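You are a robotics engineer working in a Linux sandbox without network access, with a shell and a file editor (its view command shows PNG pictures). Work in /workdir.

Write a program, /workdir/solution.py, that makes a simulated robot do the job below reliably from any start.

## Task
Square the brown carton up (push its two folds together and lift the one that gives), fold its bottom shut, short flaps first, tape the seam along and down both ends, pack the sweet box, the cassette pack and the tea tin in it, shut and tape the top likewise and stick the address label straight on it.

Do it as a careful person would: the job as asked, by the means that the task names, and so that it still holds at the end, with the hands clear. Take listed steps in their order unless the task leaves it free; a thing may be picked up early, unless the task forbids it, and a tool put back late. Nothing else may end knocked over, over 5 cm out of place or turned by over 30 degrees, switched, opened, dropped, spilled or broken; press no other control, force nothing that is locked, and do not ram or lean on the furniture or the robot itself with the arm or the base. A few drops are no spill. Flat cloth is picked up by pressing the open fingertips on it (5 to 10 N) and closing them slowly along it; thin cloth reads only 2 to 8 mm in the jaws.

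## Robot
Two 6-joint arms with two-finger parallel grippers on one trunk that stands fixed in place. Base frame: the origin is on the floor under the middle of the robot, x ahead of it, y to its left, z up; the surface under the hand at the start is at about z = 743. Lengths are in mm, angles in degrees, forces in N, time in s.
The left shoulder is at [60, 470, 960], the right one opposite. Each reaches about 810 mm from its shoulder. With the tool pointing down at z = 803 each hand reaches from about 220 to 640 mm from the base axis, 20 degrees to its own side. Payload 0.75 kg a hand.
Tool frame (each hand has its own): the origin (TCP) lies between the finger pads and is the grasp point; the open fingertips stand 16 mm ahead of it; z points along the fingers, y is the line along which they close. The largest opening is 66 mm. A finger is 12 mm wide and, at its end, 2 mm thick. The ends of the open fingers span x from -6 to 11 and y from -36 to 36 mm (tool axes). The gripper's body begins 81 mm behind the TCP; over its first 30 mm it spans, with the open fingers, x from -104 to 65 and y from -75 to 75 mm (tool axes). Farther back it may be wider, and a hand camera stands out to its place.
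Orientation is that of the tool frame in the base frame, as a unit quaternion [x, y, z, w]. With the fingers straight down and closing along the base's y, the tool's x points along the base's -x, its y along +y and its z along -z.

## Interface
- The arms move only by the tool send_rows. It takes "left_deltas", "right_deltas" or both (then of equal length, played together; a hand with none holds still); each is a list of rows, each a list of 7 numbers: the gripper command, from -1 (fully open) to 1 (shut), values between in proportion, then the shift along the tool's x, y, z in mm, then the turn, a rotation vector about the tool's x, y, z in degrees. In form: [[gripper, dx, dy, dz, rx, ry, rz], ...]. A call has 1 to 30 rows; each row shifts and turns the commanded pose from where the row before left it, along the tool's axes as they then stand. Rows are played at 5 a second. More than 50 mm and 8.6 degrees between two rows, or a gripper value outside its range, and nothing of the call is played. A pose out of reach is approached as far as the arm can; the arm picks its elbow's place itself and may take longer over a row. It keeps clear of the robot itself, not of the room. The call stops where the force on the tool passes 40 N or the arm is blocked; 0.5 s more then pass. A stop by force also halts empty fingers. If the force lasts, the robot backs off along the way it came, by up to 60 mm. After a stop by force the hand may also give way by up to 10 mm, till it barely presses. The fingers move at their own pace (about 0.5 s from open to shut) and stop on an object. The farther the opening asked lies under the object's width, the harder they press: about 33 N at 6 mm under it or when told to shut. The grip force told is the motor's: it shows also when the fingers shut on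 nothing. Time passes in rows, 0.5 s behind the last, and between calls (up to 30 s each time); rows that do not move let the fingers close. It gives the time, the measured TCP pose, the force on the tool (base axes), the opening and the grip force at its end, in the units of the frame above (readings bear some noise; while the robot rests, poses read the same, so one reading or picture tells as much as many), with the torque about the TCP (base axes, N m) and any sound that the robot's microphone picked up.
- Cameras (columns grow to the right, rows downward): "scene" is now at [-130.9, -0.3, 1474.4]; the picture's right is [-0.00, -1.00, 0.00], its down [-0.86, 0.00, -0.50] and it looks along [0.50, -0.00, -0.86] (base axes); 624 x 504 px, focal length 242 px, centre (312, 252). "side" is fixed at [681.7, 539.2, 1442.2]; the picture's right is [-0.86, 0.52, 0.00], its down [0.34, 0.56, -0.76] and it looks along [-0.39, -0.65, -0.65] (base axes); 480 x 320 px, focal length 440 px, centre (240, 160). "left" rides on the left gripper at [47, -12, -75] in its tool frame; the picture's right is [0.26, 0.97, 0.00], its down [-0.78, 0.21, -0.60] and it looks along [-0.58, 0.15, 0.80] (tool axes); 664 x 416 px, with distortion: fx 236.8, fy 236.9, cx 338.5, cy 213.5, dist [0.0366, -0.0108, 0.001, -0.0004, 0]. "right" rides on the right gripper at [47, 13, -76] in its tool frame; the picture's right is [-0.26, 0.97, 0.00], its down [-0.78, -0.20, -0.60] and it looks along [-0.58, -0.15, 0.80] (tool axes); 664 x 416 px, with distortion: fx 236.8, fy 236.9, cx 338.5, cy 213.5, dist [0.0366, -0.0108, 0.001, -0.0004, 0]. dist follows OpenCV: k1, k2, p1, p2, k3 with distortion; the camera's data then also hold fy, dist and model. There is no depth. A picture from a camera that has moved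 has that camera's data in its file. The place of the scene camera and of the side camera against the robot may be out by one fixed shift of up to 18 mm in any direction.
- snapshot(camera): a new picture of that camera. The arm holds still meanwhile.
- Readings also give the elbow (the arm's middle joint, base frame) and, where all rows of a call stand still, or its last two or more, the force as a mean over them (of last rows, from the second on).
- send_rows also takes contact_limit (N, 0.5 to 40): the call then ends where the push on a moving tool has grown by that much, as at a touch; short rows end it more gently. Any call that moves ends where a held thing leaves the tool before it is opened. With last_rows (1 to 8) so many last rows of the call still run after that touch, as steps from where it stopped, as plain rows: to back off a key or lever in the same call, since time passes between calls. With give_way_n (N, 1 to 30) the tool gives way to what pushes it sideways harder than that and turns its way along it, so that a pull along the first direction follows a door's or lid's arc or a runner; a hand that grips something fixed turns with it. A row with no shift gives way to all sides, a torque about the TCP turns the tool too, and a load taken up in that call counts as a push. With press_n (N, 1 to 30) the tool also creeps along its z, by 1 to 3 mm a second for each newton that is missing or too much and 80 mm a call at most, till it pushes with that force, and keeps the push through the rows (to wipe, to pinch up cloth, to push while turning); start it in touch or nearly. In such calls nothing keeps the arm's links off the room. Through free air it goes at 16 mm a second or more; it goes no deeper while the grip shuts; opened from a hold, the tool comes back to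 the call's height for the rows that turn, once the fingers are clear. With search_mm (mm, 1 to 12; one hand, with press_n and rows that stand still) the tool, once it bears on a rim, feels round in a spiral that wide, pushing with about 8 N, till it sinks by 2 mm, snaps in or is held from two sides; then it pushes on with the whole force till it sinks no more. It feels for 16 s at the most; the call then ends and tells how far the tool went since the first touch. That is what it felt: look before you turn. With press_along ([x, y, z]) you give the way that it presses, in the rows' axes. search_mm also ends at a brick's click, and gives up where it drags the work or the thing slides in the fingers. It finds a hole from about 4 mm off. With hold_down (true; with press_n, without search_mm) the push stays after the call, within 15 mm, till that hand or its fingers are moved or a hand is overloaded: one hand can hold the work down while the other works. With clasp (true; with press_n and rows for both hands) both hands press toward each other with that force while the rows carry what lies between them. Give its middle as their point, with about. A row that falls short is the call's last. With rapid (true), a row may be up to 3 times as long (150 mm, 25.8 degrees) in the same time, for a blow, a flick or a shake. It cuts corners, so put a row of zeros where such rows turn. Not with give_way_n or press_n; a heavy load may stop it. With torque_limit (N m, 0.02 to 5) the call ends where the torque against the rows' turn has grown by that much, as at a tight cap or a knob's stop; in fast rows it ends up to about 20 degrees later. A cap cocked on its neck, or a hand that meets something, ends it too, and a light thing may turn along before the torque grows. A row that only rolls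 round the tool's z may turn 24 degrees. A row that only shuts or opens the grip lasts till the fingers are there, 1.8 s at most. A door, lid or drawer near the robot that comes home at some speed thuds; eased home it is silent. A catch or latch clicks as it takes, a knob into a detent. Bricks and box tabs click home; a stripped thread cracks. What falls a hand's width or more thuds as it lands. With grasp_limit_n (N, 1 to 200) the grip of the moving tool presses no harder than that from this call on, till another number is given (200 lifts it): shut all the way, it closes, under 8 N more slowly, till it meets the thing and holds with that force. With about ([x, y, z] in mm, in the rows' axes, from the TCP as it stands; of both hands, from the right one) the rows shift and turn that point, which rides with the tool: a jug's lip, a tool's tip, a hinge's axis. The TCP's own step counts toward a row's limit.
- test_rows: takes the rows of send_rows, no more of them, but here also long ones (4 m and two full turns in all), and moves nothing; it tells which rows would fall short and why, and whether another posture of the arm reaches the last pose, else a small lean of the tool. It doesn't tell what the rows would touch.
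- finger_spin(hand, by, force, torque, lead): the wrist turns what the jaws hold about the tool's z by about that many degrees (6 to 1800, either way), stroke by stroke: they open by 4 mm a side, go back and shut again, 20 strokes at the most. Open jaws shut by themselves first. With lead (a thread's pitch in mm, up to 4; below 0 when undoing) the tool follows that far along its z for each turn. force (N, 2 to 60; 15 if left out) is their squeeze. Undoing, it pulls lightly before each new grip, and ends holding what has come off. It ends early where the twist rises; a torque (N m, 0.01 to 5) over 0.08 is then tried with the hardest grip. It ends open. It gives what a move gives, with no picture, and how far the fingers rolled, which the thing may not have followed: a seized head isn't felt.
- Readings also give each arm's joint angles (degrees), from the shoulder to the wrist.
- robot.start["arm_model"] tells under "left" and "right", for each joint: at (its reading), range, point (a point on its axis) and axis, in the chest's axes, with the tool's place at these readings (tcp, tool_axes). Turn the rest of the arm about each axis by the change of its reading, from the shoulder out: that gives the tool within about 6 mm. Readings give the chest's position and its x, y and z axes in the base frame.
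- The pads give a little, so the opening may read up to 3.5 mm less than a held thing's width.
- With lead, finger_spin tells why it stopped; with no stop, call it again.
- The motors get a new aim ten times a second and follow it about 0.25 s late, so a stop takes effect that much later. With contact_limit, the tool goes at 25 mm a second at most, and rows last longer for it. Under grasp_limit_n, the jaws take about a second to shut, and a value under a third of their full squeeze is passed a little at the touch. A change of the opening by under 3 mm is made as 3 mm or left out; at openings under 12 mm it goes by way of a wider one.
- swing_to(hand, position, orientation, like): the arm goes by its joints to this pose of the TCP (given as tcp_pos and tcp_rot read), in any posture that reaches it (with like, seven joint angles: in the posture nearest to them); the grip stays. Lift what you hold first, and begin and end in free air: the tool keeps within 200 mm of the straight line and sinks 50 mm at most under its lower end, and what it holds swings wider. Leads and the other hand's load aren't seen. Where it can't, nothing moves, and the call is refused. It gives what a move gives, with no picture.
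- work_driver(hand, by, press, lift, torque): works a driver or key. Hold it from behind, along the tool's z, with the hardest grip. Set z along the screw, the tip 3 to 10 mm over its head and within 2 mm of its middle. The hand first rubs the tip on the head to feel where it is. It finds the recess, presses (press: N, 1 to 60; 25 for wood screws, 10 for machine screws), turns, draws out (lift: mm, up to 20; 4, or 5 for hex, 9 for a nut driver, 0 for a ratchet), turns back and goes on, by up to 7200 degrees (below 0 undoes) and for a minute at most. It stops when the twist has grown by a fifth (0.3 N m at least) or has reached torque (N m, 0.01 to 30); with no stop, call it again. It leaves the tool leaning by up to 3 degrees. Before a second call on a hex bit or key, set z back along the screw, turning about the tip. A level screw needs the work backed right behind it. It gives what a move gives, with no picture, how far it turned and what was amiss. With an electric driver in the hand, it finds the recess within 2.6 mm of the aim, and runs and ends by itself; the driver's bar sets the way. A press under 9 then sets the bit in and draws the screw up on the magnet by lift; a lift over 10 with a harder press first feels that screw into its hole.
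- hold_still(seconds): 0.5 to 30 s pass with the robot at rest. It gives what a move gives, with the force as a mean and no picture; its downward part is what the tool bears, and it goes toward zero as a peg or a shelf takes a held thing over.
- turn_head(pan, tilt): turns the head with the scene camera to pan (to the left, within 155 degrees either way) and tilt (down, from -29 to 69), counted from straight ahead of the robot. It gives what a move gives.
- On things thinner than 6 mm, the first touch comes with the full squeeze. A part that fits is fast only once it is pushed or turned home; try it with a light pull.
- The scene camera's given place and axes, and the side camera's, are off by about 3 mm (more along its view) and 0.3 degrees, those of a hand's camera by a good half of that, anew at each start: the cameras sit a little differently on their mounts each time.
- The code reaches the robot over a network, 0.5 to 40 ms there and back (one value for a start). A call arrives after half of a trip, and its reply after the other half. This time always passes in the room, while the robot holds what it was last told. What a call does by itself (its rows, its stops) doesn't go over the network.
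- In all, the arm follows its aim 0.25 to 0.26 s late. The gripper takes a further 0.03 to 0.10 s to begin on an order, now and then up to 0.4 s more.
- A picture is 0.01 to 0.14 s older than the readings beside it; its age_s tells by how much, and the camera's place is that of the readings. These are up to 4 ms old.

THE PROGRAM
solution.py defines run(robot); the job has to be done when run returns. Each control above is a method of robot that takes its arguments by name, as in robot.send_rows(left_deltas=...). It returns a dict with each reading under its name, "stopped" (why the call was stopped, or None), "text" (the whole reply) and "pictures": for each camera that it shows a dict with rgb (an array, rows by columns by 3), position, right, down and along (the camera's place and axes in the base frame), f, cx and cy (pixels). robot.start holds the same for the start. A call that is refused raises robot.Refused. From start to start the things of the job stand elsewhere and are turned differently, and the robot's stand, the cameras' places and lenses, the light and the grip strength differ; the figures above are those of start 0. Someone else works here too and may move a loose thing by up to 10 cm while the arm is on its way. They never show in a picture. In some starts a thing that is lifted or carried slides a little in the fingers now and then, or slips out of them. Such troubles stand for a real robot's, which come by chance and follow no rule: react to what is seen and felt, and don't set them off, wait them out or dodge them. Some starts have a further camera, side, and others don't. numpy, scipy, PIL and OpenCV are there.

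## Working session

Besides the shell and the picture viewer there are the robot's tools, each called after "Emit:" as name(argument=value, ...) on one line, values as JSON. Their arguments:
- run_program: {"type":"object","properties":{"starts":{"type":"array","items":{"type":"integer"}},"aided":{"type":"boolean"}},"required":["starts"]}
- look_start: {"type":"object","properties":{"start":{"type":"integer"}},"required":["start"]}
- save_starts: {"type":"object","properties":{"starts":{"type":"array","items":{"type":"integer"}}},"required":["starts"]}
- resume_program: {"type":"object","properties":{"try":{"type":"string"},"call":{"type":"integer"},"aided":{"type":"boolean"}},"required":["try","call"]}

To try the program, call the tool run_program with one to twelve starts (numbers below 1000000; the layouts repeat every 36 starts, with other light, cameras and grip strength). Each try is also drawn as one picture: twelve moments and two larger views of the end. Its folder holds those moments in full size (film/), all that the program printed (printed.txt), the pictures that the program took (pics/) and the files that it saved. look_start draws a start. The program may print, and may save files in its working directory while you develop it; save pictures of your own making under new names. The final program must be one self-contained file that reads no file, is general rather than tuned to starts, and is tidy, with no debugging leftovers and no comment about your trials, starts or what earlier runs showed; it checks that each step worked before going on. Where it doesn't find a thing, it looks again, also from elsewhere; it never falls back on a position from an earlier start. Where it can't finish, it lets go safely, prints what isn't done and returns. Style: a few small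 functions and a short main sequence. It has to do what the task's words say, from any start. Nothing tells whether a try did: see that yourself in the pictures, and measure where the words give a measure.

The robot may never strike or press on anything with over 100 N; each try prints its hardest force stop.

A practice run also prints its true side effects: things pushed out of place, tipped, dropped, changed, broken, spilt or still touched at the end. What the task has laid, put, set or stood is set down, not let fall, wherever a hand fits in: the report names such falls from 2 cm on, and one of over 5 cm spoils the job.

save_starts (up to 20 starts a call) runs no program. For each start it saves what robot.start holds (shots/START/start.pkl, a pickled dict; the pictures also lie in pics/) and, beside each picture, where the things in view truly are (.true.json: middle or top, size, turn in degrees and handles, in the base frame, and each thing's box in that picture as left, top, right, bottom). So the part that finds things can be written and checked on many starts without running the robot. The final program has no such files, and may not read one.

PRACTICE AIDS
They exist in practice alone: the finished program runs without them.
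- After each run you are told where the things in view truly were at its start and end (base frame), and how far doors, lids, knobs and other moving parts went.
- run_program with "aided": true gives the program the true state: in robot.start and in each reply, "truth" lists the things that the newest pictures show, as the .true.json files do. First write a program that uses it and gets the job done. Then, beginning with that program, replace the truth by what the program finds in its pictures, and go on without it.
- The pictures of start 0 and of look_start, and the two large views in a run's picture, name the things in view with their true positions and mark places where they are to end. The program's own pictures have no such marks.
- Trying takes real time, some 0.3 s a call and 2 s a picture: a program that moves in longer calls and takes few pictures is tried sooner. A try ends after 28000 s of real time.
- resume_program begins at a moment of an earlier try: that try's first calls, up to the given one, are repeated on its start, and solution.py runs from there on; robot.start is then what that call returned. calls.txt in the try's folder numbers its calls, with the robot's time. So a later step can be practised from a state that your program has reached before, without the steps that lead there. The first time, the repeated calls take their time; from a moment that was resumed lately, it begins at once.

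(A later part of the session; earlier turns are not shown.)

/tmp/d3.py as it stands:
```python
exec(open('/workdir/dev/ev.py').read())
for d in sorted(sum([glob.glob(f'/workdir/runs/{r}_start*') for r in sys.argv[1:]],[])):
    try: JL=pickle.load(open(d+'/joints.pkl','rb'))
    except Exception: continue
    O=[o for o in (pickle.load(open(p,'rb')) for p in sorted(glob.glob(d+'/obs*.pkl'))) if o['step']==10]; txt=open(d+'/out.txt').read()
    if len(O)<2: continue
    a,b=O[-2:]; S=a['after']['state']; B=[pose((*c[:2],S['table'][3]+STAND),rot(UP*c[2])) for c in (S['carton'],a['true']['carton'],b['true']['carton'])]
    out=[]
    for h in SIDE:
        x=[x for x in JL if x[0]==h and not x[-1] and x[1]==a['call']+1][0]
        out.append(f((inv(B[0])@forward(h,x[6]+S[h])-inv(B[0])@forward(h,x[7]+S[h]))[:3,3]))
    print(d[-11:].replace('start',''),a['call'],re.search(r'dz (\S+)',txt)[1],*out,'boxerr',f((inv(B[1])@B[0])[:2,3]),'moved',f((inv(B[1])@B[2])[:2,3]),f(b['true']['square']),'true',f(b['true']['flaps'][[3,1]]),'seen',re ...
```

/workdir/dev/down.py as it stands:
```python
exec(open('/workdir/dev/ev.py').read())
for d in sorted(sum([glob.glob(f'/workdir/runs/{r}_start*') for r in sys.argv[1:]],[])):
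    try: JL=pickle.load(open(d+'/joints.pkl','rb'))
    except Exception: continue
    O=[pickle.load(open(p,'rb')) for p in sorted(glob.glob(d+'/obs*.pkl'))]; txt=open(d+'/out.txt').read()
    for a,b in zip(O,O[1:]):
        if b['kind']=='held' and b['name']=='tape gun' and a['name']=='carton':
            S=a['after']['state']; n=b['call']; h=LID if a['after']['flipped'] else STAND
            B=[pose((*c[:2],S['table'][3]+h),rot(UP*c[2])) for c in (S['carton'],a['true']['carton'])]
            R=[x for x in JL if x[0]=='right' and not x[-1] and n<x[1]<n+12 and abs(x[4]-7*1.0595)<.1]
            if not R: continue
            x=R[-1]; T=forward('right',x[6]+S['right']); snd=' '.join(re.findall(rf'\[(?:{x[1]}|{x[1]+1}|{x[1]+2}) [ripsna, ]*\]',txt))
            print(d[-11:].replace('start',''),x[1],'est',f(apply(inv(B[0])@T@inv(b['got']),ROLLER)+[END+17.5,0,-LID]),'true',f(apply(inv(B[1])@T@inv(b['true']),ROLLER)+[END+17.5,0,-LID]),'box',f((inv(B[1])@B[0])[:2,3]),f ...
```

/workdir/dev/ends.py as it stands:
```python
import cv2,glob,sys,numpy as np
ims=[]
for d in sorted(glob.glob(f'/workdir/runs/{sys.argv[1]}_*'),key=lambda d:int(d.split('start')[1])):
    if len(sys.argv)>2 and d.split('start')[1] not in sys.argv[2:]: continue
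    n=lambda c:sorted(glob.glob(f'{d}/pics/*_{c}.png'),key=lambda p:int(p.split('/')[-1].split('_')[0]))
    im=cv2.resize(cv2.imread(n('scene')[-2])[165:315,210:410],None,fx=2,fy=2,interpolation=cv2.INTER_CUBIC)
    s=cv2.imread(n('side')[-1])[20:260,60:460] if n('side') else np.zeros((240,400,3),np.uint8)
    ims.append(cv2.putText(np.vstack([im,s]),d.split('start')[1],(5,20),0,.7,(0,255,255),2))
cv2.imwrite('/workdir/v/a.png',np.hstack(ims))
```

```bash
cd /workdir && cat src/p6_ways.py
```

```text
# ---------------------------------------------------------------- the hands' paths
# A path is a dict of legs, each a list of aims. These functions give the paths that a hand may take for one step.
# B is the carton's pose, with x along its seam and z up; F is the place on the table under it.

TIP, PAD = np.array([9.0, 0, 16]), np.array([2.0, 0, 16])       # the fingers' end: its edge under the camera, its middle


def raised(T, height):
    return pose(UP * height) @ T


def pointing(azimuth, lean):
    """The fingers point down, but by so much toward the azimuth, with the hand's camera beneath."""
    return rot(UP * azimuth) @ rot(Y * (180 - lean))


def touch(B, place, R, force=ZERO, width=None, point=TIP):
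    return Aim(B @ pose(place - R @ point, R), B[:3, :3] @ force, point, width)


def drag_paths(start, goal, hand, alone=False):
    """Draw the flat carton over the table under the fingertips. One hand alone leads it; it takes both to turn it."""
    way = apply(inv(start), goal[:3, 3])
    holds = ((0, 35), (10, 14), (0, 30, -30, 55)) if hand == "left" else ([0], (10, 14), (180, 140, 90, 270))
    for back, lean, azimuth in itertools.product(*holds):
        spot = X * 50 + way / norm(way / (80, 45, 1) + 1e-6) if alone else X * (-90 if hand == "left" else 95) - Y * back

        def aim(F, height, push=0):
            return touch(F, spot + UP * (height + np.interp(spot[0], (-110, 40), (7, 12))), pointing(azimuth, lean), -UP * push, 0, PAD)

        yield {"near": [aim(start, 45), aim(start, 12)], "feel": [aim(start, 0, push) for push in (0, 5, 10, 10)],
               "carry": [aim(F, -1, 7) for F in (start, goal)], "leave": [aim(goal, 3), aim(goal, 45)]}


def unturned(start, goal):
    """Where the flat carton is drawn to before it is turned."""
    return pose(apply(goal, X * 30) - apply(start, X * 30)) @ start


def square_paths(F, hand, squeeze=0, level=11, opened=0):
    """Push the folds together and lift the right one in an arc; then draw it far past square, as the card springs back.

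    While the push is hard, the left fingers stand edgewise, so that they do not wedge in between the layers."""
    for sway, way in itertools.product((0, 12), (1, -1)):
        def aim(u, height, tilt, force=ZERO):
            spin = np.interp(tilt, (26, 38), (90, 0)) * (hand == "left")
            R = rot(X * sway) @ axes((SIDE[hand] * sin(tilt), 0, -cos(tilt)), (sin(spin), -way * cos(spin), 0))
            width, point = (0, (2 + 5 * sin(spin), -2 * way * cos(spin), 16)) if hand == "left" else (66, (2, -33 * way, 12))
            return touch(F, (u, 0, height), R, force, width, np.array(point, float))

        def by_fold(gap, above, push=0):
            return aim(LENGTH / 2 + WIDTH * cos(opened) + gap, max(level + above, WIDTH * sin(opened) + above / 2), 17, -X * push)

        def arc(angle):
            angle = max(angle, opened + 3)
            fold = np.array([LENGTH + WIDTH * cos(angle), 0, WIDTH * sin(angle)])
            force = np.interp(angle, (8, 25, 50), (squeeze + 4, 13, 6)) * unit(fold)
            if hand == "left":
                return aim(-107, 1, np.interp(angle, (10, 95), (20, 49)), force * X - 2 * UP)
            return aim(fold[0] - 108, fold[2], 18.5 - angle / 10, -force)

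        def over(angle, push, above=0):
            return aim(112 + WIDTH * cos(angle), 14 + WIDTH * sin(angle) + above, -5, -(UP + X / 4) * push)

        if hand == "left":
            path = {"near": [aim(-123, 60, 20), aim(-123, 14, 20)], "feel": [aim(-123, 2, 20, -UP * push) for push in (0, 5, 10, 10)],
                    "touch": [aim(u, 1, 20, X * squeeze * (u > -110) - 2 * UP) for u in (-123, -123, -111, -109, -109, -109)],
                    "pop": [aim(-108, 1, tilt, X * squeeze - 2 * UP) for tilt in (20, 20, 18, 16, 18, 20, 23, 25, 23, 20)]}
            rest = {"leave": [aim(-112, 3, 46), aim(-150, 45, 46), aim(-215, 105, 46)]}
        else:
            path = {"near": [by_fold(18, 50), by_fold(14, 6)],
                    "feel": [aim(274, 3.5, 17, -UP * push) if opened < 15 else by_fold(14, 6) for push in (0, 5, 10, 10)],
                    "touch": [*[by_fold(gap, 0) for gap in (12, 9, 1)], *[by_fold(0, 0, squeeze)] * 3], "pop": [by_fold(0, 14, squeeze)] * 10}
            rest = {"press": [aim(122, 146, 10, -9 * UP - 4 * X), aim(122, 160, -2, -9 * UP - 2 * X)],
                    "over": [*[over(a, 9) for a in (90, 100, 110, 120)], over(120, 5, -29)], "back": [over(120, 0, -18), over(118, 0, 62)]}
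        yield {**path, "start": [arc(15), arc(25), arc(36)], "lift": [arc(50), arc(65), arc(85)], **rest}


def clasp(poses, side, spot, width, squeeze, attitude):
    """Press on an end wall of the carton through a list of its poses; attitude(B) is the hand's, in the carton's axes."""
    def aim(B, gap, force=0):
        return touch(B, (-side * (END + gap), *spot), attitude(B), side * X * force, width, PAD)

    start, end = poses[0], poses[-1]
    return {"touch": [aim(start, 22), aim(start, 8), aim(start, 0), aim(start, 0, squeeze)],
            "carry": [aim(B, 0, squeeze) for B in [*dense(poses, 25, 7), end]], "leave": [aim(end, 0), aim(end, 6), aim(end, 22)]}


def roll_paths(B, F, flipped, hand):
    """Lift the carton, roll it about its seam and stand it at F. The fingertips only grip when nearly square on it.

    The left ones are close together, so that both of the right ones come to bear and the carton cannot pivot."""
    angle, spot = (-180, -22) if B[2, 2] > 0.5 else (-90, 22 if flipped else -8)
    lifted, end = raised(B, F[2, 3] + 185 - B[2, 3]), raised(F, 185) @ turn(X * 180 * (angle == -180))
    poses = [B, lifted, lifted @ turn(X * angle / 2), end, raised(end, (LID if flipped else STAND) - 185)]
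    for roll in (0, -15, 15, -30, 30):
        R = rot(X * (angle + roll)) @ axes(SIDE[hand] * X, -UP)
        yield clasp(poses, SIDE[hand], (0, spot), 26 if hand == "left" else 66, 17 if flipped else 14,
                    lambda B: R @ rot(Y * -10 * (B[2, :3] @ R[:, 0])))


def slide_paths(poses, hand):
    """Slide the standing carton between the backs of the shut fingers."""
    side = SIDE[hand]
    for sway, way in itertools.product((0, -20, 20, -40, 45), (1, -1)):
        R = rot(X * sway) @ axes((side * sin(32), 0, -cos(32)), -way * Y)
        yield clasp(poses, side, (-52, 20), 0, 4, lambda B: R)


def flap_point(u, side, angle, radius, off):
    """A point by a long flap that is folded inward by the angle, so far off its middle plane to the outside."""
    return u, side * (HINGE[1] - radius * sin(angle) + off * cos(angle)), 53 + radius * cos(angle) + off * sin(angle)


def flare_paths(B, hand, _):
    """Fold a long flap outward."""
    side = SIDE[hand]
    legs = {"fold": [(0, 115, -22), (0, 55, -22), *[(-angle, 52, -4) for angle in range(0, 109, 18)]], "leave": [(-60, 52, -25), (-10, 115, -25)]}
    for lean, azimuth in itertools.product((30, 42), (0, -25, 25)):
        R = pointing(90 - 90 * side + azimuth, lean)
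        yield {leg: [touch(B, flap_point(-8 * side, side, *point), R, width=0) for point in arc] for leg, arc in legs.items()}


SHORT_ARC = [(-35, 60), (-5, 55), (20, 42), (35, 22), (38, -2)]     # inward and upward from a short flap's hinge


def tuck_paths(B, hand, _):
    """Fold a short flap of the empty carton right in and pinch it to its wall, so that it stays down."""
    side, push = SIDE[hand], 5 if hand == "left" else 2
    legs = {"fold": [*[(*point, 66) for point in (*SHORT_ARC, (33, -15), (26, -27))], (22, -27, 50), (18, -27, 35), (14, -27, 16)],
            "leave": [(18, -27, 35), (26, -27, 66), (33, -15, 66), (38, 0, 66), (10, 105, 66)]}
    for tilt in (10, 20, 0, 25):
        R = rot(-Y * side * tilt) @ pointing(90, 25)
        yield {leg: [touch(B, (side * (inward - HINGE[0]), 45, 49 + up), R, -UP * push * (width < 60), width, 16 * UP - Y * side * width / 2)
                     for inward, up, width in points] for leg, points in legs.items()}


def shut_paths(B, hand, flaps):
    """Both hands fold the short flaps. The left one straddles the far long flap and pinches it over them for the right one to press."""
    for lean, azimuth in itertools.product((45, 55, 35), (0, 15, -15)) if hand == "left" else ():
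        def aim(inward, up, tilt, width=66, back=0):
            R = rot(X * tilt) @ pointing(azimuth, lean)
            place = np.array([inward - HINGE[0], 33 - flaps[FAR] / 4, 49 + up]) - R[:, 2] * back
            return touch(B, place, R, width=width, point=TIP - Y * (width / 2 + 1))

        pinch, out = [aim(*SHORT_ARC[-1], 50, width) for width in (66, 55, 44, 33, 22, 22, 22, 22)], [aim(38, 3, 50, 36, 80)] * 3
        yield {"fold": [*[aim(*point, 0.8 * flaps[FAR]) for point in SHORT_ARC], *pinch, aim(38, 3, 50, 36), *out], "leave": out}
    for lean, azimuth in itertools.product((35, 45, 28), (160, 135, 180)) if hand == "right" else ():
        def aim(*place, push=0):
            return touch(B, place, pointing(azimuth, lean), -UP * push, 0)

        short, over = [aim(HINGE[0] - inward, -15, 49 + up) for inward, up in SHORT_ARC], [aim(75, -20, 140), aim(50, 46, 140), *[aim(50, 40, 75)] * 3]
        yield {"fold": [*short, *short[-1:] * 5, *over, aim(50, 38, LID), aim(50, 38, LID, push=14)],
               "leave": [aim(50, 38, LID + up) for up in (10, 50, 85)]}


def fold_paths(B, hand, flaps):
    """Both hands fold the long flaps, pushing against each other. A hand whose flap is far ahead backs the carton's wall instead."""
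    angle = flaps[FAR if hand == "left" else NEAR]
    legs = {"fold": [(angle, 53, 32, 0), *[(a, 53, 3, 0) for a in np.linspace(angle, 50, 5)], (70, 53, 3, 6), (88, 53, 2, 12)],
            "leave": [(75, 53, 5, 0), (45, 53, 12, 0), (35, 53, 75, 0)]}
    if angle > flaps[LONG].min() + 30:
        legs = {"fold": [(0, -12, 32, 0), *[(0, -12, 2, 0)] * 7], "leave": [(0, up, 32, 0) for up in (-12, 60)]}
    for leans, azimuth in itertools.product([(60, 45), (50, 45), (60, 53)], (-40, -25, -55) if hand == "left" else (115, 135, 90)):
        yield {leg: [touch(B, flap_point(0, SIDE[hand], *point), pointing(azimuth, np.interp(point[0], (20, 70), leans)), -UP * push, 0)
                     for *point, push in arc] for leg, arc in legs.items()}


def hold_path(B):
    """The left hand comes down with a finger on either long flap. Once the tape holds them, it moves beside the seam."""
    legs = {"hold": [(-60, 26, 80, -35, 66, 0), (-60, 24, 38, -35, 66, 0), (-60, 8, 20, -35, 66, 2), (-60, 2, 3, -35, 66, 6),
                     (-60, 0, 3, -50, 66, 6), (-60, 0, 0, -50, 66, 14)],
            "press": [(-60, 0, 0, -50, 66, 14)],
            "aside": [(-60, 0, 9, -50, 66, 0), (-45, 58, 8, -55, 0, 0), (-45, 58, 0, -55, 0, 0), (-45, 58, 0, -55, 0, 18)]}
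    return {leg: [touch(B, (u, v, LID + up), pointing(azimuth, 50), -UP * push, width) for u, v, up, azimuth, width, push in points]
            for leg, points in legs.items()}


def shove_paths(G, goal):
    """Slide the tape gun over the table by its handle."""
    for lean, azimuth in itertools.product((0, 15, -15, 30, -30), (0, 180)):
        aims = [touch(T, (-52, -17.5, 12), pointing(azimuth, lean), point=PAD) for T in (raised(G, 65), G, goal, raised(goal, 65))]
        yield {"touch": [aim._replace(width=56) for aim in aims[:2]], "carry": aims[2:3], "leave": aims[3:]}


def righting_paths(G, roll, pitch):
    """Lay the fallen tape gun flat by its handle's end.

    On its edge, it is tipped past its balance. Upside down, it is reared on its roller and spun."""
    fallen = TOPPLED["tape gun"][roll, pitch]
    arc = [apply(turn(Y * angle, X * 165) @ fallen, (-135, -17.5, 28)) for angle in range(0, 66, 13)]
    for turned, lean, spin, way in itertools.product((0, -30, 30, -60, 60), (25, 10, 40, -5, 55, -20, 70), (0, 180), (1, -1)):
        start = pose((*arc[0][:2], max(arc[0][2], 22)), pointing(0, lean) @ rot(UP * spin))
        poses = [turn(-X * roll * share, Y * 28 * sin(roll)) @ start for share in (0, 0.25, 0.5)]
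        if roll == 180:
            poses = [pose(place, rot(pointing(0, 25)[:, 2] * way * angle) @ start[:3, :3])
                     for angle, places in ((0, arc), (90, arc[-1:]), (180, arc[::-1])) for place in places]
        poses = [start @ pose(UP * -55), start, *turn(UP * turned) @ [*poses, poses[-1] @ pose(UP * -55)]]
        aims = [Aim(G @ inv(fallen) @ T) for T in poses]
        yield {"touch": [aim._replace(width=56) for aim in aims[:2]], "carry": aims[2:-1], "leave": aims[-1:]}


def nudge_paths(F, way):
    """Push the feeder back by its front, beneath the label."""
    for azimuth in (90, 70, 110, 55, 125):
        def aim(y, push=0):
            return touch(F, (0, y - 50, 32), pointing(azimuth, 60), Y * push, 0)

        yield {"touch": [aim(-55), aim(-6)], "carry": [aim(0, 3), aim(way + 4, 7)], "leave": [aim(way - 55)]}


GUN_GRIP = pose((-56, -17.5, 24), axes((cos(50), 0, -sin(50)), UP))
GUN_HELD = pose((-56, -17.5, 24), axes((cos(39), 0, -sin(39)), UP))
CANT = 15       # the roller leans on its free end, which keeps the gun's side plate off the carton


def rolling(B, grip, u, down, face, slant, twist=0, push=0, v=0):
    """The roller bears on the carton so far along and below its top; face is -90 on the first end, 0 on top, 90 on the last.

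    The gun slants by so much from the upright, and the hand is turned on by twist, as the gun yields in its grip."""
    normal, travel = np.array([-sin(face), 0, cos(face)]), np.array([-cos(face), 0, -sin(face)])
    R = rot(-travel * CANT) @ axes(-Y, (sin(slant), 0, -cos(slant))) @ rot(X * twist / 2)
    T = B @ pose((u, v, LID - down) + 17.5 * normal, R) @ pose(-ROLLER) @ turn(-UP * twist, grip[:3, 3]) @ grip
    return Aim(T, B[:3, :3] @ (0.35 * travel - normal) * push, apply(inv(grip), ROLLER))


TAPING = {"near": [(END + 25, 20, -90, 12), (END + 22, 62, -90, 12)],
          "up": [(END + 2, 62, -90, 12), (END, 48, -90, 12, 8, 4), (END, 0, -90, 20, 8, 4), (END, 0, -45, 22, 6, 3),
                 (END - 10, 0, 0, 22, 4, 3), (80, 0, 0, 14, 2, 5), (55, 0, 0, 3, 0, 8), (30, 0, 0, 3, 0, 8)],
          "along": [(-95, 0, 0, 3, 0, 8), (-END - 4, 0, 0, 10, 0, 5), (-END - 10, -5, 45, 30, -2), (-END - 14, 27, 90, 66, -3, 0, -4)],
          "down": [(-END - 8, 27, 90, 66, -3, 0, -4), (-END, 26, 90, 66, -3, 4, -4), (-END + 2, 28, 90, 66, -4, 7, -4), (-END + 3, 61, 90, 61, -4, 7, -4)],
          "cut": [(-END, 63, 90, 42, -5, 3), (-END - 25, 58, 90, 46, -3), (-END - 30, -40, 90, 30)]}


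def tape_path(B, grip):
    return {leg: [rolling(B, grip, *point) for point in points] for leg, points in TAPING.items()}


def look_paths(B, hand):
    """Look at an end wall."""
    for lean, turned in itertools.product((15, 30, 0), (0, -25, 25, -45, 45)):
        R = pointing(90 - 90 * SIDE[hand] + turned, lean)
        yield {"at": [touch(B, (-SIDE[hand] * END, 0, LID + 10) + 75 * np.cross(UP, R[:, 1]), R, width=66)]}


def glance_paths(place, azimuth):
    """Look at a place from some way off."""
    for lean, turned in itertools.product((30, 10, 50, -15), (0, -25, 25)):
< truncated lines 249-295 >
..., 75, -75), (1, -1)):
        yield rot(X * -29) @ rot(UP * azimuth) @ axes(Y, way * X)


def peel_path(feeder, R):
    L = feeder @ OFFERED
    return {"near": [label_aim(L, R, -80, 8, 26), label_aim(L, R, -68, 8, 26)], "touch": [label_aim(L, R, -35, 8, 26)],
            "lift": [label_aim(L, R, -35, 34, 0), label_aim(L, R, -43, 80, 0)]}


def lay_path(L, R):
    return {"lay": [label_aim(L, R, *place, 0) for place in ((-22, 80), (-22, 46), (-30, 29), (-34, 16), (-35, 10))],
            "leave": [label_aim(L, R, *place, 14) for place in ((-35, 15), (-35, 15), (-35, 15), (-68, 15), (-100, 45))]}


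def smooth_paths(L):
    """Press the label's far end down, and all of it once the other hand has let go."""
    dabs = [(x, y, *dab) for y in (-30, 0, 30) for x in (-16, 16) for dab in ((8, 0), (0, 0), (0, 7), (0, 7), (8, 0))]
    legs = {"press": [(0, 25, 50, 0), (0, 25, 8, 0), (0, 25, 0, 0), (0, 25, 0, 7), (0, 25, 0, 7)], "dab": [(0, 25, 8, 0), *dabs, (16, 30, 50, 0)]}
    for lean, azimuth in itertools.product((25, 35, 45), (-90, -115, -65, -140, -40, -165, -15)):
        yield {leg: [touch(L, place, pointing(azimuth, lean), -UP * push, 0) for *place, push in points] for leg, points in legs.items()}
```

```bash
cd /workdir && python3 dev/down.py 119 2>&1 | tail -40; python3 /tmp/d3.py 119 2>&1 | tail -30; ls runs/119_start51 | head -30; ls runs/119_start51/film
```

```text
119_40 226 est (6 -5 -63) true (3 -9 -67) box (-1 -5) (1) (98 32 83 -75 78 34) [rip] [snap]
119_40 439 est (8 -4 -63) true (6 -4 -66) box (-2 -3) (0) (100 35 93 -80 73 48) [rip snap rip] [snap]
119_42 287 est (32 7 -26) true (30 13 -25) box (-3 -5) (-0) (97 34 81 -80 74 33) [rip] [snap]
119_42 349 est (9 -5 -64) true (5 3 -62) box (-4 -4) (-0) (100 36 78 -77 74 38) [rip] [snap]
119_42 598 est (10 -5 -61) true (5 1 -62) box (-2 -4) (-0) (100 38 90 -80 69 52) [rip snap rip] [snap]
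119_51 241 est (10 -3 -62) true (9 2 -64) box (1 0) (-1) (96 36 75 -67 86 34) [rip] [snap]
119_51 457 est (10 -5 -63) true (12 -4 -62) box (2 -1) (0) (97 40 84 -69 82 45) [rip snap rip] [snap]
119_52 255 est (8 -5 -62) true (8 -1 -61) box (-2 1) (-0) (97 32 84 -76 74 40) [rip] [snap]
119_52 473 est (6 -5 -63) true (9 -0 -62) box (-2 2) (-0) (98 37 90 -78 72 51) [rip snap rip] [rip snap]
119_53 219 est (9 -6 -71) true (4 -6 -73) box (-1 -4) (0) (94 33 82 -70 75 38) [rip] [snap]
119_53 428 est (9 -5 -64) true (7 -3 -64) box (0 -3) (1) (95 35 95 -76 69 52) [rip snap rip] [snap]
119_54 247 est (12 -6 -63) true (5 -1 -66) box (-1 -4) (-0) (98 30 88 -74 72 42) [rip] [snap]
119_54 467 est (16 -6 -59) true (9 -4 -63) box (1 -4) (-1) (98 36 92 -77 69 52) [rip snap rip] [snap]
119_55 248 est (9 -5 -61) true (10 -1 -57) box (-2 3) (0) (97 33 83 -76 75 36) [rip] [snap]
119_55 506 est (6 -6 -62) true (7 -3 -59) box (-2 3) (0) (97 42 83 -77 75 45) [rip snap rip] [snap]
119_60 246 est (13 -5 -62) true (8 -0 -66) box (-1 -8) (-1) (95 34 80 -69 74 35) [rip] [snap]
119_60 488 est (11 -6 -61) true (8 -3 -66) box (1 -7) (-1) (98 37 91 -72 70 49) [rip snap rip] [snap]
119_62 255 est (7 -3 -62) true (6 1 -62) box (-3 1) (0) (98 32 84 -77 73 37) [rip] [snap]
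119_62 472 est (11 -6 -59) true (7 -4 -62) box (-4 2) (-0) (100 37 91 -80 71 49) [rip snap rip] [snap]
119_64 272 est (12 -3 -64) true (13 -1 -68) box (1 -4) (-0) (96 35 79 -68 75 30) [rip rip] [snap]
119_64 481 est (8 -5 -64) true (8 -1 -69) box (3 -4) (-1) (98 38 89 -72 72 46) [rip snap rip] [snap]
119_67 238 est (10 -4 -60) true (7 -5 -63) box (-0 -2) (0) (100 32 81 -69 78 31) [rip] [snap]
119_67 463 est (9 -5 -60) true (8 -4 -62) box (-1 -1) (0) (102 36 91 -73 74 44) [rip snap rip] [snap]
119_68 275 est (11 -5 -62) true (8 -4 -60) box (-2 0) (0) (95 33 82 -68 76 40) [rip] [snap]
119_68 497 est (13 -6 -63) true (8 -3 -63) box (-1 -1) (-0) (97 36 93 -73 72 55) [rip snap rip] [snap]
119_40 162 (4.7) (2 -4 -6) (-2 -0 0) boxerr (5 1) moved (-0 1) (88) true (96 89) seen []
119_42 220 (1.4) (3 -3 -7) (-0 -1 0) boxerr (0 -7) moved (-4 -0) (87) true (99 99) seen []
119_51 174 (0.3) (-1 -0 -6) (2 1 -1) boxerr (1 3) moved (-1 2) (87) true (103 103) seen []
119_52 190 (1.3) (0 -3 -10) (-1 -0 -1) boxerr (-2 -2) moved (-3 -0) (87) true (105 105) seen ['[flaps (3 90 -7 90) (3 95 -7 64)]']
119_53 156 (0.9) (1 -3 -7) (-1 -0 -1) boxerr (1 -4) moved (-8 0) (87) true (101 102) seen []
119_54 183 (-0.9) (2 -2 -7) (1 -1 -1) boxerr (3 -3) moved (-0 -1) (88) true (93 90) seen ['[flaps (88 90 90 92) (88 89 90 72)]']
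119_55 181 (-2.2) (0 -3 -10) (0 -0 -2) boxerr (-3 -1) moved (-3 -0) (88) true (94 92) seen []
119_60 160 (1.0) (-1 -0 -9) (-2 2 -1) boxerr (4 -6) moved (-3 1) (89) true (94 92) seen ['[flaps (91 85 49 84) (1 92 50 96)]']
119_62 191 (2.4) (1 -4 -8) (0 2 0) boxerr (-2 -2) moved (-5 -0) (87) true (99 98) seen []
119_64 208 (3.0) (-0 -0 -7) (-0 1 0) boxerr (3 -3) moved (-2 -1) (88) true (94 91) seen []
119_67 171 (2.5) (0 -3 -5) (1 1 -3) boxerr (1 -2) moved (-4 2) (87) true (101 101) seen []
119_68 210 (0.5) (2 -3 -6) (-1 -1 -1) boxerr (-1 -3) moved (-3 -1) (87) true (102 102) seen ['[flaps (87 91 89 89) (87 89 89 45)]']
calls.txt
ck1.pkl
ck10.pkl
ck11.pkl
ck12.pkl
ck13.pkl
ck14.pkl
ck15.pkl
ck16.pkl
ck17.pkl
ck18.pkl
ck19.pkl
ck2.pkl
ck20.pkl
ck21.pkl
ck22.pkl
ck23.pkl
ck24.pkl
ck3.pkl
ck4.pkl
ck5.pkl
ck6.pkl
ck7.pkl
ck8.pkl
ck9.pkl
film
film.png
joints.pkl
obs001.pkl
obs002.pkl
00_0s.png
01_161s.png
02_389s.png
03_538s.png
04_714s.png
05_761s.png
06_800s.png
07_883s.png
08_985s.png
09_1032s.png
10_1097s.png
11_1114s.png
```

```bash
cd /workdir && python3 dev/ends.py 119 40 42 51 52 && cp v/a.png v/e1.png && python3 dev/ends.py 119 53 54 55 60 && cp v/a.png v/e2.png && python3 dev/ends.py 119 62 64 67 68 && cp v/a.png v/e3.png && python3 -c "
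import cv2,numpy as np
cv2.imwrite('v/a.png',np.vstack([cv2.imread(f'v/e{i}.png')[:300] for i in (1,2,3)]))"
```

```text
(no output)
```

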